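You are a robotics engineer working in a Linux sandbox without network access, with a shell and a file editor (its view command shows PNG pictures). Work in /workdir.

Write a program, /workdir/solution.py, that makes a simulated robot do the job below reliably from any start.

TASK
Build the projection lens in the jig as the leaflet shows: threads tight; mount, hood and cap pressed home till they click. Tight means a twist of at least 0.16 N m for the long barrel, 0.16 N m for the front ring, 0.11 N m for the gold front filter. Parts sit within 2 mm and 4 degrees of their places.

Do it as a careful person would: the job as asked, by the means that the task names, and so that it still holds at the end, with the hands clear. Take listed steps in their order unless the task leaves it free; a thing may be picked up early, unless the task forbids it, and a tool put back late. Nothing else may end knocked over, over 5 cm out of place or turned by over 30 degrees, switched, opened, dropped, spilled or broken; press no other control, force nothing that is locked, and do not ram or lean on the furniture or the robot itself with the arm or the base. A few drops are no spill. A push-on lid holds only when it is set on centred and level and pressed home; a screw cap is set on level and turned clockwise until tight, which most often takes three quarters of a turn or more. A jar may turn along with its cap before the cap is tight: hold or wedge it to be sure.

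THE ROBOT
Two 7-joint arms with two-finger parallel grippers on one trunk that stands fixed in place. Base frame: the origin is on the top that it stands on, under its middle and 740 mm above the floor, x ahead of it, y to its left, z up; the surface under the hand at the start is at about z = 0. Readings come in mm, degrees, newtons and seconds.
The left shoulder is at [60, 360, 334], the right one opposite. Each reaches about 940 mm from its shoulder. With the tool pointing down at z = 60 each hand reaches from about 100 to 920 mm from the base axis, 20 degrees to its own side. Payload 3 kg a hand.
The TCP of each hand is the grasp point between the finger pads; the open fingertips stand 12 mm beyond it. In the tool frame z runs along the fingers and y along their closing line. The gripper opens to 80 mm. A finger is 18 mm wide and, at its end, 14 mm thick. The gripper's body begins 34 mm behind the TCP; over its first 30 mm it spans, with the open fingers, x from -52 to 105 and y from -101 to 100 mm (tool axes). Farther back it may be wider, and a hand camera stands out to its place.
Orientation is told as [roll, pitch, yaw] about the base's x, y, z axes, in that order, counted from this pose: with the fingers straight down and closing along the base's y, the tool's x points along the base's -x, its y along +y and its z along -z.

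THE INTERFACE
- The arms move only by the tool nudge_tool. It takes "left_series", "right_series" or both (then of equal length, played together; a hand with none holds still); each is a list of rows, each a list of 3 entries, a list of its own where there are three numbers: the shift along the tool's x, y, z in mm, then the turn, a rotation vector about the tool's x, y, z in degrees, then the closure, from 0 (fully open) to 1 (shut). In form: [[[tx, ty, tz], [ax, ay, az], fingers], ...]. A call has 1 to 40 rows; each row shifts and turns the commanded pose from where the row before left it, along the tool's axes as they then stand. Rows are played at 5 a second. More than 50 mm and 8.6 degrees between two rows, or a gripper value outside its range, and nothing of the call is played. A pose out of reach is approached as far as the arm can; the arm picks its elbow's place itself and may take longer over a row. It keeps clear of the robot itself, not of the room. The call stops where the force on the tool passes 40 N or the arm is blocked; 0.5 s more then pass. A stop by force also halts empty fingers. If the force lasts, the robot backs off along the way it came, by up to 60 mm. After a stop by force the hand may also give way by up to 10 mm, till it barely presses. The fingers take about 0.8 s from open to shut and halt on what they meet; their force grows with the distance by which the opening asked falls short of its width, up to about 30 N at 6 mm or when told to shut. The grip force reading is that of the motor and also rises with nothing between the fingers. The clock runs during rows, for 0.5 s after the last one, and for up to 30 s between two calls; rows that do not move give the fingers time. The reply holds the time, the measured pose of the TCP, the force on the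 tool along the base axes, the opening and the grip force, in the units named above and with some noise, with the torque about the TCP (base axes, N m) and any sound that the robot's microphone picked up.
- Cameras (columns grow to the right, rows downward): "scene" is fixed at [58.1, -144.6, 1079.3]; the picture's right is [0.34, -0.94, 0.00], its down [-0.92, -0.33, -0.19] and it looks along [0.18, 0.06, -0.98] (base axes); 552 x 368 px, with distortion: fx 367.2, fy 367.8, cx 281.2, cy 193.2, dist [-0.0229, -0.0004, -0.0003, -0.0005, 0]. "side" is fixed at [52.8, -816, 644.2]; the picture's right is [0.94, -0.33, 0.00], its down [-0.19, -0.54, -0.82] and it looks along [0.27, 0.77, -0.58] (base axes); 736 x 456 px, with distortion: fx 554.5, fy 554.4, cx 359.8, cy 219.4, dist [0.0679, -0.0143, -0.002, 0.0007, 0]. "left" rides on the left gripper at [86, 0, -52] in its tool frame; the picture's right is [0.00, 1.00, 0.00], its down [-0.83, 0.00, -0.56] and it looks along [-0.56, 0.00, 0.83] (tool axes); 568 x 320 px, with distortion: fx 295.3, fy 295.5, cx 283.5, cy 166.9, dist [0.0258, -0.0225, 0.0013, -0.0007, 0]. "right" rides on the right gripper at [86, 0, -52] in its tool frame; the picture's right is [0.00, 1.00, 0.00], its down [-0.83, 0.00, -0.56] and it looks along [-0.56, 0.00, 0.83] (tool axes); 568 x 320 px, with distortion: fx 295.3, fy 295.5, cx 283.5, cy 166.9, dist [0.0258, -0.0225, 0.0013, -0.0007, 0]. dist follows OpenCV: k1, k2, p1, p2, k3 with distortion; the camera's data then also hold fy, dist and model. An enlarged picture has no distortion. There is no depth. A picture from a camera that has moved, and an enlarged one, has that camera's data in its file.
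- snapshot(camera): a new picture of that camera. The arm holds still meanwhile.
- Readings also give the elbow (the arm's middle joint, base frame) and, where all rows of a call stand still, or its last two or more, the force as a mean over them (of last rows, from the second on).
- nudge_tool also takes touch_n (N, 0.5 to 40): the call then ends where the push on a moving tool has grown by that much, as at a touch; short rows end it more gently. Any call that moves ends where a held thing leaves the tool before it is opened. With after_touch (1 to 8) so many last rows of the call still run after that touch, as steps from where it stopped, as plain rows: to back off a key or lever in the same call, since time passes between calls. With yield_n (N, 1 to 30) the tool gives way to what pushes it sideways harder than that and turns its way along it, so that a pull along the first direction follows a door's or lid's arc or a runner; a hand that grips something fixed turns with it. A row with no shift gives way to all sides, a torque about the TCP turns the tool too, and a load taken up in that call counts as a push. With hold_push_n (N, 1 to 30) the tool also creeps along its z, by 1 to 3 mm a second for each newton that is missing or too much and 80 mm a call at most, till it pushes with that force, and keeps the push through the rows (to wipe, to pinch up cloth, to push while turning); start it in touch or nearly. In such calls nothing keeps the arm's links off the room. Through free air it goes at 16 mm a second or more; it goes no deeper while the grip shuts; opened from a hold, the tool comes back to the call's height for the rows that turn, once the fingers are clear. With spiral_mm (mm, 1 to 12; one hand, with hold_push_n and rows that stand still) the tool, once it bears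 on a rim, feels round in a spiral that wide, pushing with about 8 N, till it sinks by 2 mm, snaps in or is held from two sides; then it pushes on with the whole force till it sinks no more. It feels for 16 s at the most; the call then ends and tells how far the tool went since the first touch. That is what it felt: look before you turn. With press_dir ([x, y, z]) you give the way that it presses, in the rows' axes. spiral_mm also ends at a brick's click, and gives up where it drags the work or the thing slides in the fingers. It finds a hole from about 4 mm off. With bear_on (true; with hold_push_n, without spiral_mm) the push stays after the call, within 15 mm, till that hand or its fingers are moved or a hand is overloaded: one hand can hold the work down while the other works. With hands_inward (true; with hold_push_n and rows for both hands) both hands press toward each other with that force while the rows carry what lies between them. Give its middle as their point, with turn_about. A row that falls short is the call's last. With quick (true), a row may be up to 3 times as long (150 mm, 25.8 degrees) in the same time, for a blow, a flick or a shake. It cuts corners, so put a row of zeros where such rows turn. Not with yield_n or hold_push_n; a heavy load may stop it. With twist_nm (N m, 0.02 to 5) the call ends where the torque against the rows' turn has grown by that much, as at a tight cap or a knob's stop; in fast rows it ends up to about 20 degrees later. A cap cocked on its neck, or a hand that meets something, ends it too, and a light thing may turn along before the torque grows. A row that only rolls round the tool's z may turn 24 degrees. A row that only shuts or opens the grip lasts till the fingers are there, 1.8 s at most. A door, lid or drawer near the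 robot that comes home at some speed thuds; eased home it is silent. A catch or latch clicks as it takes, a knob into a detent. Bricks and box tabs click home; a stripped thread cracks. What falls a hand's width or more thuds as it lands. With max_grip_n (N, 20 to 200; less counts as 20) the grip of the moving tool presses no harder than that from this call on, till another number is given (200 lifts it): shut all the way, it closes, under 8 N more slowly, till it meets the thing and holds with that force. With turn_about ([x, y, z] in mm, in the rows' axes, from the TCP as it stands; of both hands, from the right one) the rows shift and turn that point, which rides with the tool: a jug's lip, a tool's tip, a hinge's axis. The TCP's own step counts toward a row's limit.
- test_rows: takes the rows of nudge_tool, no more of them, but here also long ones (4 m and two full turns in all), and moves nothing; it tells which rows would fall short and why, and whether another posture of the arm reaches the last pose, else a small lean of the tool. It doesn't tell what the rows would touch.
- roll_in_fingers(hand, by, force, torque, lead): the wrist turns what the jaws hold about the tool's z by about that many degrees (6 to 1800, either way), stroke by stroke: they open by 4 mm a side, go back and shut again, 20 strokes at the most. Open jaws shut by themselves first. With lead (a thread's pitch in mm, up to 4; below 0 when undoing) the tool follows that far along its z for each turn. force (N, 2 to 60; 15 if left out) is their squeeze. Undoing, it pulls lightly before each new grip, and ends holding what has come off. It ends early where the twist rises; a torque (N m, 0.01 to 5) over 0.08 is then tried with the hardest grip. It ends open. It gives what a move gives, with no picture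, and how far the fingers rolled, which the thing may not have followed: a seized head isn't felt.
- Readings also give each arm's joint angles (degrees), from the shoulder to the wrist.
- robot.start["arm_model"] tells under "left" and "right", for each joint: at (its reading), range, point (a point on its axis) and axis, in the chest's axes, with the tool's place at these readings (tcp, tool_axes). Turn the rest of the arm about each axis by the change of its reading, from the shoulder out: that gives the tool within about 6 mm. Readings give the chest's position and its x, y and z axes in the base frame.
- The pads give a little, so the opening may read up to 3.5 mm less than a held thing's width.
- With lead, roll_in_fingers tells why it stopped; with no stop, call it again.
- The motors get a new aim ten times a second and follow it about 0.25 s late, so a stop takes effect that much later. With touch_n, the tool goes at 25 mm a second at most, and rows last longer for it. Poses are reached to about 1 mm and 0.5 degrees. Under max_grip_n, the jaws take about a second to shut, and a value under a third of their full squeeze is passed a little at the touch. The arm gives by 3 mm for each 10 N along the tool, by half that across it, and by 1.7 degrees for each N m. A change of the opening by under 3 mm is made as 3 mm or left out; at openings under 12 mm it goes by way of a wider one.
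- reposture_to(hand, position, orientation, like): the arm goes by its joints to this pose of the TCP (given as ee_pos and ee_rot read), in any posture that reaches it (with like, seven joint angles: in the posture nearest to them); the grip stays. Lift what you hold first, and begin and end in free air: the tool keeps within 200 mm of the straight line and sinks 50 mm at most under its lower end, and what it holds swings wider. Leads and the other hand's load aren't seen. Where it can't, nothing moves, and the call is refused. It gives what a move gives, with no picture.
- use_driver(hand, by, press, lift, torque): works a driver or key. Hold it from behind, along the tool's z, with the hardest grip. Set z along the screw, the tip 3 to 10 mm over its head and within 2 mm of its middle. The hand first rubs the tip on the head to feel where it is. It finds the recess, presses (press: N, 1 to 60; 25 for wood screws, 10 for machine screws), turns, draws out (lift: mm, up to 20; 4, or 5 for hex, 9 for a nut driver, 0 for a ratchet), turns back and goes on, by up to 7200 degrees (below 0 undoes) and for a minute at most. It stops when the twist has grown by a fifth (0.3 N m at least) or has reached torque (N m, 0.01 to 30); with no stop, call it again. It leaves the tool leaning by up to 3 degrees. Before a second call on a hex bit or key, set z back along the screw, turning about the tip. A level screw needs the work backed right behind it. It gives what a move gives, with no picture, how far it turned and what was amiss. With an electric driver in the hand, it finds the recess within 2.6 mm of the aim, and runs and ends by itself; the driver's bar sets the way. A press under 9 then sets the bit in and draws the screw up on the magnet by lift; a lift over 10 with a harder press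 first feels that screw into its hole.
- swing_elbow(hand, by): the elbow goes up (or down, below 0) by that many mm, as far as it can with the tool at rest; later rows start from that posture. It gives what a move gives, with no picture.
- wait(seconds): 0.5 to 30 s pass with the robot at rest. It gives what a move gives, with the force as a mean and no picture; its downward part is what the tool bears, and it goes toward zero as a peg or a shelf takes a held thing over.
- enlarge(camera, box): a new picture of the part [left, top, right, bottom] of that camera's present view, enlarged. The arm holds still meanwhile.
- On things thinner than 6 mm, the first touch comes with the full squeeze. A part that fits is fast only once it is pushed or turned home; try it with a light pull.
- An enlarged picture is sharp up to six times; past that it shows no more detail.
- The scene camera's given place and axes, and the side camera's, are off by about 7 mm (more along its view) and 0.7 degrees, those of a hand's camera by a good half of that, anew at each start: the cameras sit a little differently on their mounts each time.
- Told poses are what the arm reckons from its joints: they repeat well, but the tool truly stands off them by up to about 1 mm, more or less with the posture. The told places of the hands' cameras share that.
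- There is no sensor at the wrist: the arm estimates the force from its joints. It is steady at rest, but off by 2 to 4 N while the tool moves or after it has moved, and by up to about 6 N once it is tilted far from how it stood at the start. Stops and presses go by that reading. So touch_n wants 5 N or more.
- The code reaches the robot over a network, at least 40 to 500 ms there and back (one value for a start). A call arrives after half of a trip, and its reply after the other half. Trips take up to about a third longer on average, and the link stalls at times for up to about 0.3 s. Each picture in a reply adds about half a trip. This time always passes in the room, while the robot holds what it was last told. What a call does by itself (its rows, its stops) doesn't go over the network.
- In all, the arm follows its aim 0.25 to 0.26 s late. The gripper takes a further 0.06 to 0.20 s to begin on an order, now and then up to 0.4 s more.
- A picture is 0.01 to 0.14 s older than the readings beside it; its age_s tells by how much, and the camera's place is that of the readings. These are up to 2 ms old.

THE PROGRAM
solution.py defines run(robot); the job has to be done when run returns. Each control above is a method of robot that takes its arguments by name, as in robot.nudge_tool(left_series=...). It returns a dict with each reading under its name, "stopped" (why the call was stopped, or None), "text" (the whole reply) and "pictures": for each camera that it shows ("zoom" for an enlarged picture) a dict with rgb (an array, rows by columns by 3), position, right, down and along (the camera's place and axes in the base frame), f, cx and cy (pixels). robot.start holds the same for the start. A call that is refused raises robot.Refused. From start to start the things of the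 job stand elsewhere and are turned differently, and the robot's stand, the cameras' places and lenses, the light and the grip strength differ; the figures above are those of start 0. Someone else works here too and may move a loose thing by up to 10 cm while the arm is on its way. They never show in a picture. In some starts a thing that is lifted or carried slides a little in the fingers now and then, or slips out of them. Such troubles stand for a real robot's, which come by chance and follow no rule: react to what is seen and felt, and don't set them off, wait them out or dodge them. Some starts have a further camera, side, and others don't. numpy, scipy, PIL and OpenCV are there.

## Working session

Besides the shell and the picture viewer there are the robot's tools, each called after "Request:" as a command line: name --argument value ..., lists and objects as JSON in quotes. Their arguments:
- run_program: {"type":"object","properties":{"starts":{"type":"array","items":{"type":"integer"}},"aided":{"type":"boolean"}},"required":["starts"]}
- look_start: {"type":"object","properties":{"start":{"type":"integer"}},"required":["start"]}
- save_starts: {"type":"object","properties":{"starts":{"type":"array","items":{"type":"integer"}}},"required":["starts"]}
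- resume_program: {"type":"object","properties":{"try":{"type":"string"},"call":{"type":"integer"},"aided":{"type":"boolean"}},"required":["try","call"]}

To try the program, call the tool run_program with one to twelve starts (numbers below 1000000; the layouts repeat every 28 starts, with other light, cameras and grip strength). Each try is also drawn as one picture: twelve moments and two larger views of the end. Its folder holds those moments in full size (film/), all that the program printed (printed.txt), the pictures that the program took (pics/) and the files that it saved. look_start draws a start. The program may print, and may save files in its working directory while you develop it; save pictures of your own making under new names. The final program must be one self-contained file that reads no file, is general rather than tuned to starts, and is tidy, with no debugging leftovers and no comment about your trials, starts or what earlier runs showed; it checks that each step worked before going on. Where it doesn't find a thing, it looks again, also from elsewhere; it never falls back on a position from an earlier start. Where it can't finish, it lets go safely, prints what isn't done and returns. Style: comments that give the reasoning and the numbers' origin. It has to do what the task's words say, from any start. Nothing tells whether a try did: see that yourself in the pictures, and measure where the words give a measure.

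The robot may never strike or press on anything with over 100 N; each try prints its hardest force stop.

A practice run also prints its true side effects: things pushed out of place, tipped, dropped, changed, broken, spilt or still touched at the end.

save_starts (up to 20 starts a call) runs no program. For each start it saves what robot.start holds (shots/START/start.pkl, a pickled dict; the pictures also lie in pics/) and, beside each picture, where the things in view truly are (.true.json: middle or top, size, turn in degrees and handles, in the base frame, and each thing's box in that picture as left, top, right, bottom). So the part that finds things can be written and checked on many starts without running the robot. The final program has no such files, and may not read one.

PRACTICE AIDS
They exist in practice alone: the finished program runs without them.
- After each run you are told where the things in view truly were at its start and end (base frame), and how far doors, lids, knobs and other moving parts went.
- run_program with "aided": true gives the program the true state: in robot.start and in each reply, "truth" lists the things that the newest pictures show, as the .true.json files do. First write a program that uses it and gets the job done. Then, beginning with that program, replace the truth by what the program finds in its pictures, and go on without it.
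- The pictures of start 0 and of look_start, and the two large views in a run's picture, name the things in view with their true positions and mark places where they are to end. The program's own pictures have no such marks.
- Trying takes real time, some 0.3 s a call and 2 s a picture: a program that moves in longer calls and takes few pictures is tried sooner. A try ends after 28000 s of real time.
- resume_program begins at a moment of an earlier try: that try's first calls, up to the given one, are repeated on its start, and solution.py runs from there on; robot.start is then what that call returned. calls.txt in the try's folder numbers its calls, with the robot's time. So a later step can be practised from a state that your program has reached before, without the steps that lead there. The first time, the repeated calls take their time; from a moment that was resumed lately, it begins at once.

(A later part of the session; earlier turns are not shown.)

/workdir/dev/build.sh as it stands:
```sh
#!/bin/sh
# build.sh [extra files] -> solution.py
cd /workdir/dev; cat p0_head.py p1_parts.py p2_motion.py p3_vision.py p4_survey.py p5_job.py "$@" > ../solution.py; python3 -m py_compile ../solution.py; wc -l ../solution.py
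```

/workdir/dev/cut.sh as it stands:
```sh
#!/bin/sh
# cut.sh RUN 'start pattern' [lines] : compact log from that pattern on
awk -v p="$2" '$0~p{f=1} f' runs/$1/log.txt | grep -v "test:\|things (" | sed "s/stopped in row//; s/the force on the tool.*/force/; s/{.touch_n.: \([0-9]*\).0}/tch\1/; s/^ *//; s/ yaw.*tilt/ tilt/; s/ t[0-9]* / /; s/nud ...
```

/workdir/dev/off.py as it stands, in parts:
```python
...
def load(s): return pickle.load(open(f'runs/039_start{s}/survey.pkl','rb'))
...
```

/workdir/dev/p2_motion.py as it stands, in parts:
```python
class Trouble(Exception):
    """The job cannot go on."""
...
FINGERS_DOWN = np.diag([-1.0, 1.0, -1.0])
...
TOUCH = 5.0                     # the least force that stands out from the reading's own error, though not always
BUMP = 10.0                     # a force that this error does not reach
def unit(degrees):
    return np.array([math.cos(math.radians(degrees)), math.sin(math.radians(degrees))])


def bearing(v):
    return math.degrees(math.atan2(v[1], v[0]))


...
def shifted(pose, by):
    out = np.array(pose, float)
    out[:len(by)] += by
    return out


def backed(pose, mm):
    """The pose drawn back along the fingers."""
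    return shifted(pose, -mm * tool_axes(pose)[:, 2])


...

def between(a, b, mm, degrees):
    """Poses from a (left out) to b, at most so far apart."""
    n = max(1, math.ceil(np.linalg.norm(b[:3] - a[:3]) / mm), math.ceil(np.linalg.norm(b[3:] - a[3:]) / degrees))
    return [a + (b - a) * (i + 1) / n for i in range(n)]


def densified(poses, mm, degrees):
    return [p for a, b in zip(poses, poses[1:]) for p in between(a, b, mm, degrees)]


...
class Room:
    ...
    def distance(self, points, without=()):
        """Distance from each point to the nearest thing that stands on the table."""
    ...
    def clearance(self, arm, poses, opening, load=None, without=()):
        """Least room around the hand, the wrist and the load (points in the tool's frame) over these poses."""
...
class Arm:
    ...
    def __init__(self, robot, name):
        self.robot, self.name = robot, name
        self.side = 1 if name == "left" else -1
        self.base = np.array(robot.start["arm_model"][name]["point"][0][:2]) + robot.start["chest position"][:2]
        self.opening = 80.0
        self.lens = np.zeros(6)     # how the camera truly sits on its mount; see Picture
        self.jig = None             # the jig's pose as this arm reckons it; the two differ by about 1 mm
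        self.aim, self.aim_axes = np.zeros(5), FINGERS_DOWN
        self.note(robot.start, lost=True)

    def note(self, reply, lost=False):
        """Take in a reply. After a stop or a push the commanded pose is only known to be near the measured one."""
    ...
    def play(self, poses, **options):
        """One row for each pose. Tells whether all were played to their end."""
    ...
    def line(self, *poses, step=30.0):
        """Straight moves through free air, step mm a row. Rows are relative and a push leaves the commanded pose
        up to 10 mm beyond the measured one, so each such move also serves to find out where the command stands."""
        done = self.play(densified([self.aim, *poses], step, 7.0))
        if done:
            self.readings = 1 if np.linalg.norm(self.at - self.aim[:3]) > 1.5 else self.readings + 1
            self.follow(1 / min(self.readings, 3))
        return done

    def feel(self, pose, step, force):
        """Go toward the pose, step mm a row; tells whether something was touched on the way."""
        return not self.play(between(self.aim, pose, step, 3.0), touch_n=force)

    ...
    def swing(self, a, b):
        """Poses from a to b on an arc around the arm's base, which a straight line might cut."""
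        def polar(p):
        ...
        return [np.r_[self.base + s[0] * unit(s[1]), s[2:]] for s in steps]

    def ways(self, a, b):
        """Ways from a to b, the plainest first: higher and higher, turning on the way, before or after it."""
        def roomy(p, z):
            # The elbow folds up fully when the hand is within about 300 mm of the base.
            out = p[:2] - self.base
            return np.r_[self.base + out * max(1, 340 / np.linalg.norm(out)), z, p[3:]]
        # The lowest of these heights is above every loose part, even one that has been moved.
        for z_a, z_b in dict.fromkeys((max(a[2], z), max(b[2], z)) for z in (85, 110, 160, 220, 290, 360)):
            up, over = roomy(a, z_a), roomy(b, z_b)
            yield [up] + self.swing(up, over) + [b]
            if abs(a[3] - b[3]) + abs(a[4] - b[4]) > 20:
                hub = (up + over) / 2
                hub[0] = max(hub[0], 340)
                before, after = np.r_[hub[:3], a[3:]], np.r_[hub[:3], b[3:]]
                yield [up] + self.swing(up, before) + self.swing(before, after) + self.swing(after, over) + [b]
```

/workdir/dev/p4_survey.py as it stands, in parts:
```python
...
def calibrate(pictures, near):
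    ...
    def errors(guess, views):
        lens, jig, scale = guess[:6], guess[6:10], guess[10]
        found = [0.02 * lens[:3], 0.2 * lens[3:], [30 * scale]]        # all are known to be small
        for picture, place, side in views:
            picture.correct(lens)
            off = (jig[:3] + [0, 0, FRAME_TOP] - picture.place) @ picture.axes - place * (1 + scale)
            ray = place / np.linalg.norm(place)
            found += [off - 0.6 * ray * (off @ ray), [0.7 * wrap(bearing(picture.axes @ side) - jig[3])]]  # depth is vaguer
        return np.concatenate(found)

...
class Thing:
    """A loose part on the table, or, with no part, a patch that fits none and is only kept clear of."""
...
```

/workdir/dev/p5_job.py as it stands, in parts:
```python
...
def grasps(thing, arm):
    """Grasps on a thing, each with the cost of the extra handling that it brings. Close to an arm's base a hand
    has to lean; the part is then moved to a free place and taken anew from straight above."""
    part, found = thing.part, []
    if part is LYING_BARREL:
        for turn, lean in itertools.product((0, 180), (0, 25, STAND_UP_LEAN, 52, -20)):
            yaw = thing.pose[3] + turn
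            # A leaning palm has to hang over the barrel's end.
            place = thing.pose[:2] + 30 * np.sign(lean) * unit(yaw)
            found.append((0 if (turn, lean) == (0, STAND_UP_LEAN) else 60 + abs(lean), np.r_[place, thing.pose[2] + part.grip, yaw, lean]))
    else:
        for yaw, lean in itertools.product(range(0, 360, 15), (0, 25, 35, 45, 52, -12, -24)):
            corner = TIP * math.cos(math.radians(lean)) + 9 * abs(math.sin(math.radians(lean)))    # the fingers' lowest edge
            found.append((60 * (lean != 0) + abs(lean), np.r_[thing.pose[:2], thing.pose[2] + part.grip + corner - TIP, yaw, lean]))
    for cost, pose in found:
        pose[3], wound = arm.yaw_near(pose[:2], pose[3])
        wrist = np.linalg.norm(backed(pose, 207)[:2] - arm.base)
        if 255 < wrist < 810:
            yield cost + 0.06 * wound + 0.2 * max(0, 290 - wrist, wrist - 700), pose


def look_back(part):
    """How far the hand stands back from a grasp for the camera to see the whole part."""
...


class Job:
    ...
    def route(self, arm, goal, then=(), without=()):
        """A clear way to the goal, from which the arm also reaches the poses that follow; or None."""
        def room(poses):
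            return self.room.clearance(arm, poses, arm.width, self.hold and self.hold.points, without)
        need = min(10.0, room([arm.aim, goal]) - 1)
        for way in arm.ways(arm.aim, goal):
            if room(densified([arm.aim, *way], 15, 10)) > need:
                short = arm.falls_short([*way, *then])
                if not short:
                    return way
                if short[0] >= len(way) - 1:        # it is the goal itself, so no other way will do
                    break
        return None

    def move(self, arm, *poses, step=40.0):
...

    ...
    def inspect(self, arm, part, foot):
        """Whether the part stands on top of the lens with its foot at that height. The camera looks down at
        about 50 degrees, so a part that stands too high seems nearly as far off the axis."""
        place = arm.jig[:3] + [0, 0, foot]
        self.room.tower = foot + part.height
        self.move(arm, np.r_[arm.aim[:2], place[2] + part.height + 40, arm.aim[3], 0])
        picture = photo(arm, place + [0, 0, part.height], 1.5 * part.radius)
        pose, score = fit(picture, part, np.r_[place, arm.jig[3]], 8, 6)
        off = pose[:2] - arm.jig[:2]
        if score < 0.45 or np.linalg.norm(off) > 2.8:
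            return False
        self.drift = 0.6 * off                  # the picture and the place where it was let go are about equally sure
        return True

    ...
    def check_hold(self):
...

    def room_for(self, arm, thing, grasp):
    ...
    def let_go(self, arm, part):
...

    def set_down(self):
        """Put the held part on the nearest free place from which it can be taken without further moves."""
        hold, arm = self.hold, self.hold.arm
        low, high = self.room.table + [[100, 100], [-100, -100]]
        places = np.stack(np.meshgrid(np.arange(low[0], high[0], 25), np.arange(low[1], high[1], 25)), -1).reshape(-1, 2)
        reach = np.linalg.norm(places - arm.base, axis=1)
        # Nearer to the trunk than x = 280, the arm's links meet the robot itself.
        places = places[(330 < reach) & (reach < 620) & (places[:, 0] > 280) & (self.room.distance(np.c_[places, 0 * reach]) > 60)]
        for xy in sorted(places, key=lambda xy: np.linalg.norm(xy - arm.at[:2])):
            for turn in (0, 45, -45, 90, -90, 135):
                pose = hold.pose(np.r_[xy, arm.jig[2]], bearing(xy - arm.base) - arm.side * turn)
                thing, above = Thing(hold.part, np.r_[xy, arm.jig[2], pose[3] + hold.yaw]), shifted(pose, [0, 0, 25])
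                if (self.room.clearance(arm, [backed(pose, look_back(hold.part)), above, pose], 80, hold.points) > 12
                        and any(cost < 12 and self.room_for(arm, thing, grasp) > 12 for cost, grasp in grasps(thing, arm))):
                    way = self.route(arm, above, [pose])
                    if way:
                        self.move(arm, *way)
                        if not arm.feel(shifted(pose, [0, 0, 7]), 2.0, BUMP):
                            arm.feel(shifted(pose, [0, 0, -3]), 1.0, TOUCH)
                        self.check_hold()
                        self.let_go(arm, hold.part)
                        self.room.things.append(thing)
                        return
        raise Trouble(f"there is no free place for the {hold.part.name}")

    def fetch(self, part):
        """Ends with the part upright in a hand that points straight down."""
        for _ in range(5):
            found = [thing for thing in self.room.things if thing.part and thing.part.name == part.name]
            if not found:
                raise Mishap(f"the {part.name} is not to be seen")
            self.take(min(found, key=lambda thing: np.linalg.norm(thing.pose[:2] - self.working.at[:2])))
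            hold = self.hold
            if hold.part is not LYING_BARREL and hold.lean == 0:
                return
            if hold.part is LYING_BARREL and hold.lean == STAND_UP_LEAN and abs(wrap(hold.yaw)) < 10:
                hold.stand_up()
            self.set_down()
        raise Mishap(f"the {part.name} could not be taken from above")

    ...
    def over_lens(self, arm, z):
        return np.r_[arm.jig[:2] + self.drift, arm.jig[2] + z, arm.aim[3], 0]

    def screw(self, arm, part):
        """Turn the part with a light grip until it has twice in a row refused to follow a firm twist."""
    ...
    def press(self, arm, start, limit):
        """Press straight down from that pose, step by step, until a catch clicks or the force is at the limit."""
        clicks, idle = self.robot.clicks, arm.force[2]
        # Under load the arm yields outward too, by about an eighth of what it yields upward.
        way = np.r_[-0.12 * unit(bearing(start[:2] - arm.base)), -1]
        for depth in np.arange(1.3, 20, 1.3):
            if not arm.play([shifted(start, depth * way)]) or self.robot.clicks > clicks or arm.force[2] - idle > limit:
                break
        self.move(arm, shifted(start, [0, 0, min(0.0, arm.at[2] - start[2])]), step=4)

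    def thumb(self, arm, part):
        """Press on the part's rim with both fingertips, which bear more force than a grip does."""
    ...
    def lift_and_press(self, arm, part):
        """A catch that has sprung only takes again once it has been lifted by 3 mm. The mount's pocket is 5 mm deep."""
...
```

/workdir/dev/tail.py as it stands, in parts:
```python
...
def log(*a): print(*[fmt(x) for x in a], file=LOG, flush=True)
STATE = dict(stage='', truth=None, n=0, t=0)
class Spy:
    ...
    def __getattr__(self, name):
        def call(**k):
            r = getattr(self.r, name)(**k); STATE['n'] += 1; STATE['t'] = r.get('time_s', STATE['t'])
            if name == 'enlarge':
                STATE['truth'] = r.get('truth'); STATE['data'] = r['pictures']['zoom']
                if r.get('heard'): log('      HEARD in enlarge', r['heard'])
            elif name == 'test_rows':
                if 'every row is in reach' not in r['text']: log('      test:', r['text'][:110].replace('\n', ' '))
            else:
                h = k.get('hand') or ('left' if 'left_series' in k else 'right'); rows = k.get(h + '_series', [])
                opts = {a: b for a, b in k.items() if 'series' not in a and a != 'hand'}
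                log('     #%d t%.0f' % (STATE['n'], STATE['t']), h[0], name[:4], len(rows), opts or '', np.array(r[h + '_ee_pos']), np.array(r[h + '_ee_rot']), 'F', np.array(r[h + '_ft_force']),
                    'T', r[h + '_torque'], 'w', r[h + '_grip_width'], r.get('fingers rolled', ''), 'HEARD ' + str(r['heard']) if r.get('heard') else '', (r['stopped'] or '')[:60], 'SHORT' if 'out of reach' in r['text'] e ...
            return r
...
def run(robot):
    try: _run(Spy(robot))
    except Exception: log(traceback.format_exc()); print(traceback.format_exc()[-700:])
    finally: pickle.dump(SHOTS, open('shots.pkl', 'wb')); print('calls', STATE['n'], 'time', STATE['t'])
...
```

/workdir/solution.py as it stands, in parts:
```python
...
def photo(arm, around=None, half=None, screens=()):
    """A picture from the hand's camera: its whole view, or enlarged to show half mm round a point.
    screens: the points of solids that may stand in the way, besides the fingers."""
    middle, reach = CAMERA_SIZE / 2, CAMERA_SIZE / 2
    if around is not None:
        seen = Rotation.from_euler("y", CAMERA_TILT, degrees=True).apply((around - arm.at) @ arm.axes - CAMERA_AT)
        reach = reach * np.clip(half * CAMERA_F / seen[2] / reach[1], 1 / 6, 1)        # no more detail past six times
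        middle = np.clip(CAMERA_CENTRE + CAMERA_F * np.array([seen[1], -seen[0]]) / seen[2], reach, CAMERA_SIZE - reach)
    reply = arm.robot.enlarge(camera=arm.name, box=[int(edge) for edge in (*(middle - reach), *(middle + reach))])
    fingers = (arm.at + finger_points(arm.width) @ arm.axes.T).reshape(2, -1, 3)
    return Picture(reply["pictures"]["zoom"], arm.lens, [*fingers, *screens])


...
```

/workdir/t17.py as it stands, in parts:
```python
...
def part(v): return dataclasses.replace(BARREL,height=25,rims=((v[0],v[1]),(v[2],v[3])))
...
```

```bash
cd /workdir; awk '/put_on focus ring/{f=1} f' runs/044_start118/log.txt | grep -v "test:" | cut -c1-150 | sed 's/^ *//' | head -12;  awk '/> set_down/{n++} n>=1' runs/044_start118/log.txt | awk '/put_on focus ring/{f=1} f' | grep "test:" | sed 's/[0-9.]\+ mm.*//' | sort | uniq -c | sort -rn | head -4; python3 - <<'E'
import pickle
d=pickle.load(open('shots/0/start.pkl','rb')) if __import__('os').path.exists('shots/0/start.pkl') else None
print(d and d['arm_model']['right']['range'])
E
```

```text
> put_on focus ring
> take <focus ring [182.5, -243.7, 0.0, 0.0]>
> approach <focus ring [182.5, -243.7, 0.0, 0.0]>
#686 t947 r nudg 14  [498.4, -479.7, 349.0] [0.1, -0.1, -0.2] F [-1.0, 0.9, -1.8] T (-0.24, -0.20, 0.06) w 69.30    
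#688 t956 l nudg 40  [256.9, -158.1, 120.3] [-0.1, -0.1, -120.0] F [-0.7, 0.8, 0.1] T (-0.05, 0.20, -0.02) w 71.60    
#689 t959 l nudg 4  [206.3, -215.8, 98.1] [-0.1, -0.2, -119.9] F [-0.9, 0.1, 0.2] T (0.06, -0.09, 0.10) w 71.60    SHORT
#992 t1055 l nudg 7  [183.1, -233.6, 85.2] [0.0, -12.3, -90.3] F [-0.4, 0.5, 0.4] T (0.08, 0.01, -0.07) w 71.60    
< approach (L, [182.5, -243.7, 39.6, -90.0, -12.0])
truth ribbed focus ring (183.00, -244.00, 22.00) (0.00, 44.00) yaw 20.00 tilt 0 rel [3.3, -0.0, 64.0]
fit focus ring [183.4, -245.5, -0.1, 0.0] 0.80 misfit 0.61
#994 t1056 l nudg 1  [183.4, -238.6, 72.8] [0.2, -11.8, -89.9] F [-1.3, 0.5, -0.5] T (0.08, 0.08, -0.18) w 71.60    
#995 t1060 l nudg 14 {'touch_n': 10.0} [183.4, -245.7, 40.2] [0.2, -11.8, -89.9] F [0.1, 1.0, 1.0] T (0.03, 0.03, -0.23) w 71.60    
   5604       test: left hand would fall short: row 1, 2 (row 1: the arm would meet the other arm; short by 
   3821       test: left hand would fall short: row 1, 2, 3 (row 1: the arm would meet the other arm; short by 
   1158       test: left hand would fall short: row 1 (row 1: the arm would meet the other arm; short by 
    179       test: left hand would fall short: row 1, 2, 6, 7, 8 (row 1: the arm would meet the other arm; short by 
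[[-164.0, 164.0], [-99.0, 99.0], [-164.0, 164.0], [6.0, 174.0], [-164.0, 164.0], [-33.0, 179.0], [-209.0, 119.0]]
```

```bash
cd /workdir; python3 - <<'E'
def sub(f,a,b):
    s=open(f).read(); assert s.count(a)==1,(f,a); open(f,'w').write(s.replace(a,b))
f='dev/p4_survey.py'
sub(f,"found = [0.02 * lens[:3], 0.2 * lens[3:], [30 * scale]]        # all are known to be small","found = [0.02 * lens[:3], 0.2 * lens[3:], [30 * scale, 0.6 * jig[2]]]      # all are known to be small")
f='dev/p2_motion.py'
sub(f,'''        self.aim, self.aim_axes = np.zeros(5), FINGERS_DOWN
''','''        self.aim, self.aim_axes = np.zeros(5), FINGERS_DOWN
        self.trail = []             # the poses by which it came in from open space
''')
sub(f,'''        done = self.play(densified([self.aim, *poses], step, 7.0))
        if done:''','''        poses = densified([self.aim, *poses], step, 7.0)
        done = self.play(poses)
        if not done:
            poses = poses[:np.argmin([np.linalg.norm(pose - self.aim) for pose in poses])]
        for pose in poses:
            self.trail = self.trail * cramped(pose) + [pose]
        if done:''')
sub(f,'''def between(a, b, mm, degrees):''','''def cramped(pose):
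    """Whether the hand is so near the trunk and the shoulders that it may not be free to rise or to swing."""
    return bool(math.hypot(pose[0] - 60, max(0, abs(pose[1]) - 360)) < 240)


def between(a, b, mm, degrees):''')
sub(f,'''    def ways(self, a, b):
        """Ways from a to b, the plainest first: higher and higher, turning on the way, before or after it."""
''','''    def ways(self, goal):
        """Ways to the goal, the plainest first. The last ones begin by backing out the way that the hand came."""
        yield from self.ways_between(self.aim, goal)
        back = [pose for pose in self.trail[-2::-1] if pose[2] > min(self.aim[2], 80)]
        if back:
            yield from (back + way for way in self.ways_between(back[-1], goal))

    def ways_between(self, a, b):
        """Higher and higher ways, turning on the way, before or after it."""
''')
f='dev/p5_job.py'
sub(f,"for way in arm.ways(arm.aim, goal):","for way in arm.ways(goal):")
sub(f,'''        if 255 < wrist < 810:
            yield cost + 0.06 * wound + 0.2 * max(0, 290 - wrist, wrist - 700), pose''','''        if 255 < wrist < 810:
            other_shoulder = np.linalg.norm(pose[:2] - arm.base * [1, -1])
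            yield cost + 0.06 * wound + 0.2 * max(0, 290 - wrist, wrist - 700) + 0.3 * max(0, 330 - other_shoulder), pose''')
s=open(f).read()
a=s.index('    def set_down(self):'); b=s.index('    def fetch(self, part):')
s=s[:a]+'''    def free_places(self):
        """Places for the held part, nearest first, from which it can be taken from above; with the hand's pose for each."""
        hold, arm = self.hold, self.hold.arm
        low, high = self.room.table + [[100, 100], [-100, -100]]
        places = np.stack(np.meshgrid(np.arange(low[0], high[0], 25), np.arange(low[1], high[1], 25)), -1).reshape(-1, 2)
        for xy in sorted(places, key=lambda xy: np.linalg.norm(xy - arm.at[:2])):
            if cramped(xy) or not 330 < np.linalg.norm(xy - arm.base) < 620 or self.room.distance(np.r_[xy, 0]) < 60:
                continue
            for turn in (0, 45, -45, 90, -90, 135):
                pose = hold.pose(np.r_[xy, arm.jig[2]], bearing(xy - arm.base) - arm.side * turn)
                thing = Thing(hold.part, np.r_[xy, arm.jig[2], pose[3] + hold.yaw])
                if (self.room.clearance(arm, [backed(pose, look_back(hold.part)), shifted(pose, [0, 0, 25]), pose], 80, hold.points) > 12
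                        and any(cost < 12 and self.room_for(arm, thing, grasp) > 12 for cost, grasp in grasps(thing, arm))):
                    yield thing, pose

    def set_down(self):
        hold, arm = self.hold, self.hold.arm
        for thing, pose in itertools.islice(self.free_places(), 0, 120, 3):       # every third, since neighbours fare alike
            way = self.route(arm, shifted(pose, [0, 0, 25]), [pose])
            if way:
                self.move(arm, *way)
                if not arm.feel(shifted(pose, [0, 0, 7]), 2.0, BUMP):
                    arm.feel(shifted(pose, [0, 0, -3]), 1.0, TOUCH)
                self.check_hold()
                self.room.things.append(thing)
                self.let_go(arm, hold.part)
                return
        raise Trouble(f"there is no free place for the {hold.part.name}")

'''+s[b:]
open(f,'w').write(s)
sub(f,'''        # Under load the arm yields outward too, by about an eighth of what it yields upward.
        way = np.r_[-0.12 * unit(bearing(start[:2] - arm.base)), -1]
''','')
sub(f,"shifted(start, depth * way)","shifted(start, [0, 0, -depth])")
sub(f,'''        self.drift = 0.6 * off                  # the picture and the place where it was let go are about equally sure
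''','''        # Only loose cells can stand off the axis. The picture is about as sure as the place where one was let go.
        self.drift = 0.6 * off * (part.joint == "stack")
''')
sub(f,"return np.r_[arm.jig[:2] + self.drift, arm.jig[2] + z, arm.aim[3], 0]","return np.r_[arm.jig[:2], arm.jig[2] + z, arm.aim[3], 0]")
sub('dev/tail.py',"STATE['truth'] = r.get('truth'); STATE['data'] = r['pictures']['zoom']","STATE['truth'] = r.get('truth'); STATE['data'] = r['pictures']['zoom']\n                if STATE['n'] < 8: log('keys', list(r))")
sub('dev/tail.py',"            r = getattr(self.r, name)(**k); STATE['n'] += 1;","            if STATE['n'] > 2500: raise RuntimeError('too many calls')\n            r = getattr(self.r, name)(**k); STATE['n'] += 1;")
E
python3 t18.py | cut -c1-36 | tr '\n' ';'; dev/build.sh tail.py
```

```text
start110 R 8 [ 0.2  0.4 -0. ] 0.13 -;start110 L 8 [ 0.2  0.4 -0. ] 0.12 -;start111 R 8 [-0.2 -0.3 -0.3] 0.14 -;start111 L 8 [-0.2 -0.2 -0.1] 0.08 -;start112 R 8 [0.3 0.  0.2] 0.15 -0.9;start112 L 8 [-0.3 -0.2  0.1] 0.14 -;start114 R 8 [ 0.1  0.  -0. ] 0.09 -;start114 L 8 [ 0.5 -0.8 -0.1] 0.09 -;start116 R 8 [-0.4 -0.5 -0.1] 0.11 0;start116 L 8 [-0.5 -0.3 -0.3] 0.09 -;start117 R 8 [-0.3 -0.  -0.5] 0.1 -0;start117 L 8 [-0.6  0.2 -0.5] 0.12 -;start118 R 8 [-0.5 -0.4 -0. ] 0.11 -;start118 L 8 [ 0.1 -0.2 -0.3] 0.09 -;start119 R 8 [-0.2  0.  -0.3] 0.17 -;start119 L 8 [-0.6  0.5 -0.7] 0.13 -;1316 ../solution.py
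```

Request:
run_program --starts '[116,118,119,120]' --aided true

```text
start 116: the program ran to its end; ended at 10 s after 5 calls; force stops 0; side effects: none; picture: runs/045_start116/film.png
truly, at the start (base frame, mm): gold lens cell middle [292.0, 384.0, 8.0], turned -88.0 degrees; spacer ring middle [361.0, 271.0, 7.0], turned 135.0 degrees; red lens cell middle [329.0, -128.0, 8.0], turned 174.0 degrees; aperture stop middle [255.0, 59.0, 7.0], turned 134.0 degrees; green lens cell middle [350.0, 177.0, 8.0], turned 80.0 degrees; spacer ring middle [465.0, 77.0, 7.0], turned -150.0 degrees; blue lens cell middle [104.0, 160.0, 8.0], turned -92.0 degrees; aperture ring middle [222.0, 203.0, 8.0], turned -171.0 degrees; orange trim ring middle [389.0, -219.0, 6.0], turned 148.0 degrees; ribbed focus ring middle [507.0, -30.0, 22.0], turned -56.0 degrees; square lens mount middle [210.0, -66.0, 10.0], turned 91.0 degrees; long barrel middle [623.0, -316.0, 25.0], turned -176.0 degrees; front ring middle [288.0, -213.0, 10.0], turned -137.0 degrees; gold front filter middle [395.0, -325.0, 7.0], turned 138.0 degrees; lens hood middle [489.0, -149.0, 14.0], turned -174.0 degrees; white lens cap middle [173.0, -201.0, 8.0], turned 36.0 degrees
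truly, at the end (base frame, mm): gold lens cell middle [292.0, 384.0, 8.0], turned -88.0 degrees; spacer ring middle [361.0, 271.0, 7.0], turned 135.0 degrees; red lens cell middle [329.0, -128.0, 8.0], turned 174.0 degrees; aperture stop middle [255.0, 59.0, 7.0], turned 134.0 degrees; green lens cell middle [350.0, 177.0, 8.0], turned 80.0 degrees; spacer ring middle [465.0, 77.0, 7.0], turned -150.0 degrees; blue lens cell middle [104.0, 160.0, 8.0], turned -92.0 degrees; aperture ring middle [222.0, 203.0, 8.0], turned -171.0 degrees; orange trim ring middle [389.0, -219.0, 6.0], turned 148.0 degrees; ribbed focus ring middle [507.0, -30.0, 22.0], turned -56.0 degrees; square lens mount middle [210.0, -66.0, 10.0], turned 91.0 degrees; long barrel middle [623.0, -316.0, 25.0], turned -176.0 degrees; front ring middle [288.0, -213.0, 10.0], turned -137.0 degrees; gold front filter middle [395.0, -325.0, 7.0], turned 138.0 degrees; lens hood middle [489.0, -149.0, 14.0], turned -174.0 degrees; white lens cap middle [173.0, -201.0, 8.0], turned 36.0 degrees
= [picture for _, picture in self.overviews(views)]
                                           ~~~~~~~~~~~~~~^^^^^^^
  File "solution.py", line 903, in overviews
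    yield arm, photo(arm, screens=tower)
               ~~~~~^^^^^^^^^^^^^^^^^^^^
  File "solution.py", line 1288, in photo
    p = _photo(arm, around, half, screens); tag = tag or STATE['stage']
  File "solution.py", line 505, in photo
    reply = arm.note(arm.robot.enlarge(camera=arm.name, box=[int(edge) for edge in (*(middle - reach), *(middle + reach))]))
  File "solution.py", line 281, in note
    self.at = np.array(reply[self.name + "_ee_pos"], float)
                       ~~~~~^^^^^^^^^^^^^^^^^^^^^^^
KeyError: 'left_ee_pos'

calls 5 time 10.1

start 118: the program ran to its end; ended at 11 s after 5 calls; force stops 0; side effects: none; picture: runs/045_start118/film.png
truly, at the start (base frame, mm): gold lens cell middle [244.0, 8.0, 8.0], turned 155.0 degrees; spacer ring middle [103.0, 158.0, 7.0], turned 28.0 degrees; red lens cell middle [436.0, 188.0, 8.0], turned 126.0 degrees; aperture stop middle [465.0, 43.0, 7.0], turned 97.0 degrees; green lens cell middle [506.0, 120.0, 8.0], turned 15.0 degrees; spacer ring middle [499.0, -80.0, 7.0], turned -110.0 degrees; blue lens cell middle [396.0, 85.0, 8.0], turned -2.0 degrees; aperture ring middle [489.0, -233.0, 8.0], turned -24.0 degrees; orange trim ring middle [466.0, -455.0, 6.0], turned 12.0 degrees; ribbed focus ring middle [183.0, -244.0, 22.0], turned 20.0 degrees; square lens mount middle [259.0, -99.0, 10.0], turned -20.0 degrees; long barrel middle [458.0, -359.0, 25.0], turned -153.0 degrees; front ring middle [319.0, -248.0, 10.0], turned -82.0 degrees; gold front filter middle [329.0, -331.0, 7.0], turned -124.0 degrees; lens hood middle [496.0, -538.0, 14.0], turned -4.0 degrees; white lens cap middle [349.0, -476.0, 8.0], turned 153.0 degrees
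truly, at the end (base frame, mm): gold lens cell middle [244.0, 8.0, 8.0], turned 155.0 degrees; spacer ring middle [103.0, 158.0, 7.0], turned 28.0 degrees; red lens cell middle [436.0, 188.0, 8.0], turned 126.0 degrees; aperture stop middle [465.0, 43.0, 7.0], turned 97.0 degrees; green lens cell middle [506.0, 120.0, 8.0], turned 15.0 degrees; spacer ring middle [499.0, -80.0, 7.0], turned -110.0 degrees; blue lens cell middle [396.0, 85.0, 8.0], turned -2.0 degrees; aperture ring middle [489.0, -233.0, 8.0], turned -24.0 degrees; orange trim ring middle [466.0, -455.0, 6.0], turned 12.0 degrees; ribbed focus ring middle [183.0, -244.0, 22.0], turned 20.0 degrees; square lens mount middle [259.0, -99.0, 10.0], turned -20.0 degrees; long barrel middle [458.0, -359.0, 25.0], turned -153.0 degrees; front ring middle [319.0, -248.0, 10.0], turned -82.0 degrees; gold front filter middle [329.0, -331.0, 7.0], turned -124.0 degrees; lens hood middle [496.0, -538.0, 14.0], turned -4.0 degrees; white lens cap middle [349.0, -476.0, 8.0], turned 153.0 degrees
= [picture for _, picture in self.overviews(views)]
                                           ~~~~~~~~~~~~~~^^^^^^^
  File "solution.py", line 903, in overviews
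    yield arm, photo(arm, screens=tower)
               ~~~~~^^^^^^^^^^^^^^^^^^^^
  File "solution.py", line 1288, in photo
    p = _photo(arm, around, half, screens); tag = tag or STATE['stage']
  File "solution.py", line 505, in photo
    reply = arm.note(arm.robot.enlarge(camera=arm.name, box=[int(edge) for edge in (*(middle - reach), *(middle + reach))]))
  File "solution.py", line 281, in note
    self.at = np.array(reply[self.name + "_ee_pos"], float)
                       ~~~~~^^^^^^^^^^^^^^^^^^^^^^^
KeyError: 'left_ee_pos'

calls 5 time 10.4

start 119: the program ran to its end; ended at 9 s after 5 calls; force stops 0; side effects: none; picture: runs/045_start119/film.png
truly, at the start (base frame, mm): gold lens cell middle [329.0, 108.0, 8.0], turned -12.0 degrees; spacer ring middle [420.0, 259.0, 7.0], turned -13.0 degrees; red lens cell middle [514.0, -118.0, 8.0], turned 130.0 degrees; aperture stop middle [422.0, 109.0, 7.0], turned 73.0 degrees; green lens cell middle [463.0, 367.0, 8.0], turned -39.0 degrees; spacer ring middle [150.0, -31.0, 7.0], turned -48.0 degrees; blue lens cell middle [508.0, 162.0, 8.0], turned 10.0 degrees; aperture ring middle [229.0, -22.0, 8.0], turned 94.0 degrees; orange trim ring middle [369.0, -236.0, 6.0], turned -96.0 degrees; ribbed focus ring middle [285.0, -229.0, 22.0], turned -67.0 degrees; square lens mount middle [218.0, 239.0, 10.0], turned 115.0 degrees; long barrel middle [553.0, -420.0, 25.0], turned 92.0 degrees; front ring middle [372.0, -147.0, 10.0], turned -101.0 degrees; gold front filter middle [404.0, -428.0, 7.0], turned 141.0 degrees; lens hood middle [518.0, 76.0, 14.0], turned -131.0 degrees; white lens cap middle [509.0, -283.0, 8.0], turned 10.0 degrees
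truly, at the end (base frame, mm): gold lens cell middle [329.0, 108.0, 8.0], turned -12.0 degrees; spacer ring middle [420.0, 259.0, 7.0], turned -13.0 degrees; red lens cell middle [514.0, -118.0, 8.0], turned 130.0 degrees; aperture stop middle [422.0, 109.0, 7.0], turned 73.0 degrees; green lens cell middle [463.0, 367.0, 8.0], turned -39.0 degrees; spacer ring middle [150.0, -31.0, 7.0], turned -48.0 degrees; blue lens cell middle [508.0, 162.0, 8.0], turned 10.0 degrees; aperture ring middle [229.0, -22.0, 8.0], turned 94.0 degrees; orange trim ring middle [369.0, -236.0, 6.0], turned -96.0 degrees; ribbed focus ring middle [285.0, -229.0, 22.0], turned -67.0 degrees; square lens mount middle [218.0, 239.0, 10.0], turned 115.0 degrees; long barrel middle [553.0, -420.0, 25.0], turned 92.0 degrees; front ring middle [372.0, -147.0, 10.0], turned -101.0 degrees; gold front filter middle [404.0, -428.0, 7.0], turned 141.0 degrees; lens hood middle [518.0, 76.0, 14.0], turned -131.0 degrees; white lens cap middle [509.0, -283.0, 8.0], turned 10.0 degrees
= [picture for _, picture in self.overviews(views)]
                                           ~~~~~~~~~~~~~~^^^^^^^
  File "solution.py", line 903, in overviews
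    yield arm, photo(arm, screens=tower)
               ~~~~~^^^^^^^^^^^^^^^^^^^^
  File "solution.py", line 1288, in photo
    p = _photo(arm, around, half, screens); tag = tag or STATE['stage']
  File "solution.py", line 505, in photo
    reply = arm.note(arm.robot.enlarge(camera=arm.name, box=[int(edge) for edge in (*(middle - reach), *(middle + reach))]))
  File "solution.py", line 281, in note
    self.at = np.array(reply[self.name + "_ee_pos"], float)
                       ~~~~~^^^^^^^^^^^^^^^^^^^^^^^
KeyError: 'left_ee_pos'

calls 5 time 8.4

start 120: the program ran to its end; ended at 9 s after 5 calls; force stops 0; side effects: none; picture: runs/045_start120/film.png
truly, at the start (base frame, mm): gold lens cell middle [479.0, 273.0, 8.0], turned -109.0 degrees; spacer ring middle [358.0, 236.0, 7.0], turned 90.0 degrees; red lens cell middle [312.0, 173.0, 8.0], turned 112.0 degrees; aperture stop middle [259.0, 277.0, 7.0], turned 126.0 degrees; green lens cell middle [21.0, 188.0, 8.0], turned 18.0 degrees; spacer ring middle [117.0, 40.0, 7.0], turned 0.0 degrees; blue lens cell middle [452.0, 112.0, 8.0], turned 129.0 degrees; aperture ring middle [223.0, -298.0, 8.0], turned -112.0 degrees; orange trim ring middle [450.0, -61.0, 6.0], turned 74.0 degrees; ribbed focus ring middle [295.0, -158.0, 22.0], turned 179.0 degrees; square lens mount middle [364.0, 404.0, 10.0], turned 138.0 degrees; long barrel middle [397.0, -360.0, 25.0], turned 103.0 degrees; front ring middle [79.0, -131.0, 10.0], turned 105.0 degrees; gold front filter middle [465.0, -246.0, 7.0], turned -106.0 degrees; lens hood middle [215.0, 50.0, 14.0], turned 83.0 degrees; white lens cap middle [536.0, -369.0, 8.0], turned -62.0 degrees
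truly, at the end (base frame, mm): gold lens cell middle [479.0, 273.0, 8.0], turned -109.0 degrees; spacer ring middle [358.0, 236.0, 7.0], turned 90.0 degrees; red lens cell middle [312.0, 173.0, 8.0], turned 112.0 degrees; aperture stop middle [259.0, 277.0, 7.0], turned 126.0 degrees; green lens cell middle [21.0, 188.0, 8.0], turned 18.0 degrees; spacer ring middle [117.0, 40.0, 7.0], turned 0.0 degrees; blue lens cell middle [452.0, 112.0, 8.0], turned 129.0 degrees; aperture ring middle [223.0, -298.0, 8.0], turned -112.0 degrees; orange trim ring middle [450.0, -61.0, 6.0], turned 74.0 degrees; ribbed focus ring middle [295.0, -158.0, 22.0], turned 179.0 degrees; square lens mount middle [364.0, 404.0, 10.0], turned 138.0 degrees; long barrel middle [397.0, -360.0, 25.0], turned 103.0 degrees; front ring middle [79.0, -131.0, 10.0], turned 105.0 degrees; gold front filter middle [465.0, -246.0, 7.0], turned -106.0 degrees; lens hood middle [215.0, 50.0, 14.0], turned 83.0 degrees; white lens cap middle [536.0, -369.0, 8.0], turned -62.0 degrees
= [picture for _, picture in self.overviews(views)]
                                           ~~~~~~~~~~~~~~^^^^^^^
  File "solution.py", line 903, in overviews
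    yield arm, photo(arm, screens=tower)
               ~~~~~^^^^^^^^^^^^^^^^^^^^
  File "solution.py", line 1288, in photo
    p = _photo(arm, around, half, screens); tag = tag or STATE['stage']
  File "solution.py", line 505, in photo
    reply = arm.note(arm.robot.enlarge(camera=arm.name, box=[int(edge) for edge in (*(middle - reach), *(middle + reach))]))
  File "solution.py", line 281, in note
    self.at = np.array(reply[self.name + "_ee_pos"], float)
                       ~~~~~^^^^^^^^^^^^^^^^^^^^^^^
KeyError: 'left_ee_pos'

calls 5 time 8.4
```

```bash
cd /workdir; python3 - <<'E'
def sub(f,a,b):
    s=open(f).read(); assert s.count(a)==1,(f,a); open(f,'w').write(s.replace(a,b))
sub('dev/p3_vision.py','reply = arm.note(arm.robot.enlarge(camera=arm.name, box=[int(edge) for edge in (*(middle - reach), *(middle + reach))]))','reply = arm.robot.enlarge(camera=arm.name, box=[int(edge) for edge in (*(middle - reach), *(middle + reach))])')
sub('dev/p2_motion.py','''        done = self.play(poses)
        if not done:''','''        done = self.play(poses + poses[-1:])        # one more row lets the arm settle
        if not done:''')
sub('dev/tail.py',"\n                if STATE['n'] < 8: log('keys', list(r))","")
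sub('dev/tail.py',"print(traceback.format_exc()[-700:])","print(traceback.format_exc()[-200:])")
E
dev/build.sh tail.py
```

```text
1315 ../solution.py
```

Request:
run_program --starts '[118]' --aided true

```text
start 118: the program ran to its end; ended at 1572 s after 1012 calls; force stops 6, the hardest at 45 N; side effects: none; picture: runs/046_start118/film.png
truly, at the start (base frame, mm): gold lens cell middle [244.0, 8.0, 8.0], turned 155.0 degrees; spacer ring middle [103.0, 158.0, 7.0], turned 28.0 degrees; red lens cell middle [436.0, 188.0, 8.0], turned 126.0 degrees; aperture stop middle [465.0, 43.0, 7.0], turned 97.0 degrees; green lens cell middle [506.0, 120.0, 8.0], turned 15.0 degrees; spacer ring middle [499.0, -80.0, 7.0], turned -110.0 degrees; blue lens cell middle [396.0, 85.0, 8.0], turned -2.0 degrees; aperture ring middle [489.0, -233.0, 8.0], turned -24.0 degrees; orange trim ring middle [466.0, -455.0, 6.0], turned 12.0 degrees; ribbed focus ring middle [183.0, -244.0, 22.0], turned 20.0 degrees; square lens mount middle [259.0, -99.0, 10.0], turned -20.0 degrees; long barrel middle [458.0, -359.0, 25.0], turned -153.0 degrees; front ring middle [319.0, -248.0, 10.0], turned -82.0 degrees; gold front filter middle [329.0, -331.0, 7.0], turned -124.0 degrees; lens hood middle [496.0, -538.0, 14.0], turned -4.0 degrees; white lens cap middle [349.0, -476.0, 8.0], turned 153.0 degrees
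truly, at the end (base frame, mm): gold lens cell middle [391.0, -119.0, 34.0], turned 96.0 degrees; red lens cell middle [390.0, -119.0, 56.0], turned 73.0 degrees; aperture stop middle [390.0, -119.0, 66.0], turned 51.0 degrees; green lens cell middle [391.0, -119.0, 77.0], turned -67.0 degrees; spacer ring middle [391.0, -119.0, 45.0], turned -54.0 degrees; blue lens cell middle [391.0, -119.0, 99.0], turned -68.0 degrees; aperture ring middle [390.0, -120.0, 35.0], turned 6.0 degrees; orange trim ring middle [390.0, -119.0, 49.0], turned -19.0 degrees; ribbed focus ring middle [391.0, -119.0, 76.0], turned -1.0 degrees; square lens mount middle [390.0, -120.0, 20.0], turned -90.0 degrees; long barrel middle [390.0, -120.0, 65.0], turned -45.0 degrees; front ring middle [390.0, -120.0, 109.0], turned -127.0 degrees; gold front filter middle [390.0, -120.0, 123.0], turned -136.0 degrees; lens hood middle [390.0, -120.0, 134.0], turned 4.0 degrees; white lens cap middle [349.0, -476.0, 8.0], turned 153.0 degrees
the gold cell is not where it was seen; looking again
Stopped: a catch does not click.
Not done: lens hood, white cap.
calls 1012 time 1572.0
```

```bash
cd /workdir; cat > dev/ev.sh <<'E'
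#!/bin/sh
# ev.sh RUN [from] : events only
awk -v p="${2:-set_up}" '$0~p{f=1} f' runs/$1/log.txt | grep "HEARD\|^!!\|  cal \|> put_on\|> screw\|> thumb\|> lift_and\|> set_down\|> survey\| roll " | sed "s/^ *//; s/{.*}//; s/\] \[.*) w [0-9.]*/]/; s/ t[0-9]* / /; s/, / /g; s/  */ /g; s/ nudg [0-9]*//; s/ roll 0/ roll/; s/ it has come off.*/ OFF/; s/ the twist at.*/ TW/; s/ stopped in.*//; s/HEARD //; s/> put_on /\n/; s/> lift_and_press.*/LP/; s/> thumb.*/TH/; s/> screw.*/SCREW/; s/ *$//" | tr '\n' '|' | sed 's/||/\n/g'; echo
E
chmod +x dev/ev.sh; dev/ev.sh 046_start118;  dev/cut.sh 046_start118 '> lower lens hood' 50 110
```

```text
cal (-1.43 0.96 -8.76 -0.08 0.05 -0.12) [389.6 -120.4 -0.0 -0.3]|cal (-2.37 4.39 0.70 -0.07 0.61 0.34) [390.1 -120.0 -0.0 -0.1]|> survey
square mount|TH|#165 r [389.6 -120.9 42.5] snap
gold cell|!! take the gold cell is not where it was seen|!! put_on the gold cell is not where it was seen|> survey
gold cell
spacer ring
red cell
aperture stop
green cell
spacer ring
blue cell
long barrel|> set_down|> set_down|SCREW|#520 r roll [390.0 -120.3 97.1] 566.00 pop OFF|#521 r [389.9 -120.3 97.1] snap|#523 r roll [389.6 -120.2 97.7] 484.00 OFF|#526 r roll [389.9 -120.4 99.2] 1.00 TW|#529 r roll [389.9 -120.9 99.2] 2.00 TW
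aperture ring
orange trim ring
focus ring
front ring|SCREW|#606 r roll [389.7 -120.4 118.8] 190.00 pop OFF|#607 r [389.9 -120.2 119.0] snap|#609 r roll [389.3 -121.2 118.9] 310.00 pop OFF|#612 r roll [389.8 -120.2 118.2] 569.00 TW|#615 r roll [389.8 -120.3 118.7] 2.00 TW|#618 r roll [389.8 -120.1 118.7] 2.00 TW|LP|TH|LP|TH|LP|#698 r [389.9 -120.6 117.8] snap
gold front filter|SCREW|#720 r roll [389.9 -120.3 134.7] 681.00 TW|#723 r roll [390.0 -120.2 135.2] 2.00 TW|#726 r roll [390.1 -120.3 134.9] 2.00 TW
lens hood|TH|#753 r [390.5 -120.2 159.7] snap pop|LP|TH|LP|TH|LP|TH|LP|TH|LP|TH|LP|TH|LP|TH|LP|TH|!! fasten a catch does not click|
> lower lens hood
#739 r 16 [389.4 -119.8 171.7] [0.3 -0.1 97.2] F [-0.8 0.7 -2.2] T (-0.14 -0.11 0.20) w 58.20 
truth lens hood (390.00 -121.00 163.00) (149.00 178.00) tilt 1 rel [1.3 -0.5 8.7]
#741 r 3 [389.8 -119.7 157.4] [0.2 -0.1 97.2] F [0.0 0.5 -0.1] T (-0.31 0.03 0.33) w 58.20 
#742 r 16 tch5 [390.3 -120.0 143.2] [-0.2 -0.1 38.4] F [0.5 1.9 0.8] T (-0.17 0.04 0.13) w 58.20 16: force
#743 r 2 [390.3 -120.1 143.2] [-0.1 -0.1 38.4] F [0.2 1.6 -0.3] T (-0.16 0.01 0.13) w 74.10 
> inspect R lens hood 121.50
#744 r 3 [390.3 -120.5 189.3] [-0.1 -0.1 38.4] F [-0.4 0.5 -1.3] T (-0.06 -0.04 0.06) w 74.10 
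truth lens hood (390.00 -120.00 135.00) (121.00 149.00) tilt 0 rel [0.0 0.7 54.3]
fit lens hood [389.7 -120.6 121.5 -0.3] 0.78 misfit 0.92
< inspect True
> fasten lens hood
> thumb R lens hood
#746 r 2 [388.8 -119.6 169.8] [-0.1 -0.1 38.4] F [-1.0 0.1 -1.2] T (0.03 -0.18 0.22) w 74.10 
#747 r 2 [388.9 -119.7 169.9] [0.3 0.2 38.4] F [-1.8 0.6 -1.2] T (-0.14 -0.25 0.17) w 42.00 
#748 r 3 [390.0 -119.6 162.7] [0.3 0.2 38.4] F [-0.8 0.1 -2.7] T (-0.10 -0.11 0.10) w 42.00 
#749 r 1 [389.6 -120.3 161.2] [0.3 0.2 38.4] F [-1.2 -0.6 -1.0] T (-0.05 -0.22 0.04) w 42.00 
#750 r 1 [389.8 -120.2 161.1] [0.2 0.2 38.4] F [-1.6 -0.6 1.2] T (-0.05 -0.25 0.05) w 42.00 
#751 r 1 [390.5 -119.9 161.0] [0.2 0.2 38.4] F [-3.3 -0.7 7.5] T (-0.14 -0.21 0.03) w 42.00 
#752 r 1 [390.4 -120.1 160.9] [0.2 0.1 38.4] F [-2.1 -0.4 11.0] T (-0.10 -0.26 0.03) w 42.00 
#753 r 1 [390.5 -120.2 159.7] [0.2 0.2 38.4] F [-4.7 -3.0 12.9] T (-0.13 -0.23 -0.01) w 42.20 HEARD snap pop 
#754 r 1 [390.2 -120.1 159.6] [0.1 0.2 38.4] F [-4.8 -3.1 15.3] T (-0.25 -0.24 0.05) w 42.20 
#755 r 1 [390.7 -120.1 159.6] [0.2 0.2 38.4] F [-5.8 -2.8 18.7] T (-0.24 -0.12 0.06) w 42.20 
#756 r 1 [390.2 -120.1 159.5] [0.0 0.1 38.4] F [-5.0 -1.3 22.8] T (-0.22 0.06 0.12) w 42.20 
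#757 r 1 [390.7 -120.0 159.5] [0.1 0.1 38.4] F [-7.5 -4.4 27.8] T (-0.13 0.09 0.08) w 42.20 
#758 r 1 [390.6 -120.0 159.4] [0.1 0.0 38.4] F [-8.1 -4.5 30.9] T (-0.13 0.09 0.06) w 42.20 
#759 r 4 [390.2 -120.1 159.7] [0.1 0.2 38.4] F [-2.0 -1.4 3.3] T (-0.03 -0.02 0.14) w 42.20 
#760 r 2 [389.6 -120.9 169.1] [0.1 0.1 38.4] F [0.1 2.2 -0.9] T (-0.45 0.05 0.11) w 42.00 
#761 r 2 [389.7 -121.0 169.1] [0.1 0.1 38.4] F [0.0 2.3 -1.1] T (-0.45 0.04 0.13) w 74.10 
> lift_and_press R lens hood
#762 r 3 [389.7 -120.4 142.7] [0.1 0.2 38.4] F [-1.0 0.5 -0.9] T (-0.15 -0.24 0.17) w 74.10 
#763 r 2 [389.8 -120.5 142.7] [0.2 0.1 38.4] F [-0.5 0.1 -0.7] T (-0.14 -0.19 0.16) w 57.50 
#764 r 1 [389.3 -120.6 142.9] [0.2 0.2 38.4] F [0.0 0.3 -6.7] T (-0.19 -0.11 0.24) w 57.50 
#765 r 1 [389.5 -120.6 144.4] [0.2 0.1 38.4] F [-0.2 1.1 -6.7] T (-0.18 -0.12 0.11) w 57.50 
#766 r 1 [389.2 -120.7 144.9] [0.2 0.1 38.4] F [0.2 1.0 -7.2] T (-0.20 -0.10 0.11) w 57.50 
#767 r 1 [389.0 -120.7 146.3] [0.2 0.1 38.4] F [-0.3 0.7 -7.2] T (-0.14 -0.24 0.14) w 57.50 
#768 r 1 [389.5 -120.2 143.9] [0.2 0.2 38.4] F [-0.3 -0.1 -2.3] T (-0.12 -0.21 0.21) w 57.50 
#769 r 1 [389.9 -120.0 143.8] [0.2 0.3 38.4] F [-1.4 -0.6 5.2] T (-0.12 -0.15 0.24) w 57.50 
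#770 r 1 [390.3 -120.1 143.5] [0.2 0.4 38.4] F [-1.4 -0.1 8.6] T (-0.26 -0.01 0.31) w 57.50 
#771 r 1 [389.4 -120.7 142.6] [0.2 0.2 38.4] F [-2.5 -1.7 9.2] T (-0.13 -0.09 0.34) w 57.50 
#772 r 1 [389.7 -120.7 142.6] [0.2 0.2 38.3] F [-5.8 -2.2 14.5] T (-0.11 0.07 0.34) w 57.50 
#773 r 1 [389.7 -120.6 142.5] [0.2 0.2 38.3] F [-7.2 -2.6 20.7] T (-0.20 0.12 0.32) w 57.50 
#774 r 3 [389.4 -120.6 142.6] [0.1 0.1 38.4] F [-0.4 0.2 0.0] T (-0.10 -0.06 0.32) w 57.50 
#775 r 2 [389.4 -120.6 142.6] [0.1 0.1 38.4] F [0.0 0.4 -0.1] T (-0.19 -0.12 0.31) w 74.50 
> thumb R lens hood
#776 r 2 [389.5 -120.1 169.3] [0.1 0.0 38.4] F [1.1 -1.0 -2.0] T (-0.01 0.10 0.17) w 74.50 
#777 r 2 [389.6 -120.1 169.3] [0.1 0.1 38.4] F [1.0 -0.9 -2.0] T (-0.01 0.08 0.17) w 42.60 
#778 r 3 [390.1 -120.2 162.2] [0.1 0.1 38.4] F [-1.0 -1.1 -0.1] T (0.06 -0.02 0.11) w 42.60 
#779 r 1 [390.1 -120.2 161.3] [0.1 0.1 38.3] F [-0.9 0.4 0.1] T (-0.09 -0.06 0.12) w 42.60 
#780 r 1 [390.2 -120.1 160.0] [0.1 0.1 38.3] F [-0.9 0.1 -1.0] T (-0.13 -0.09 0.17) w 42.60 
```

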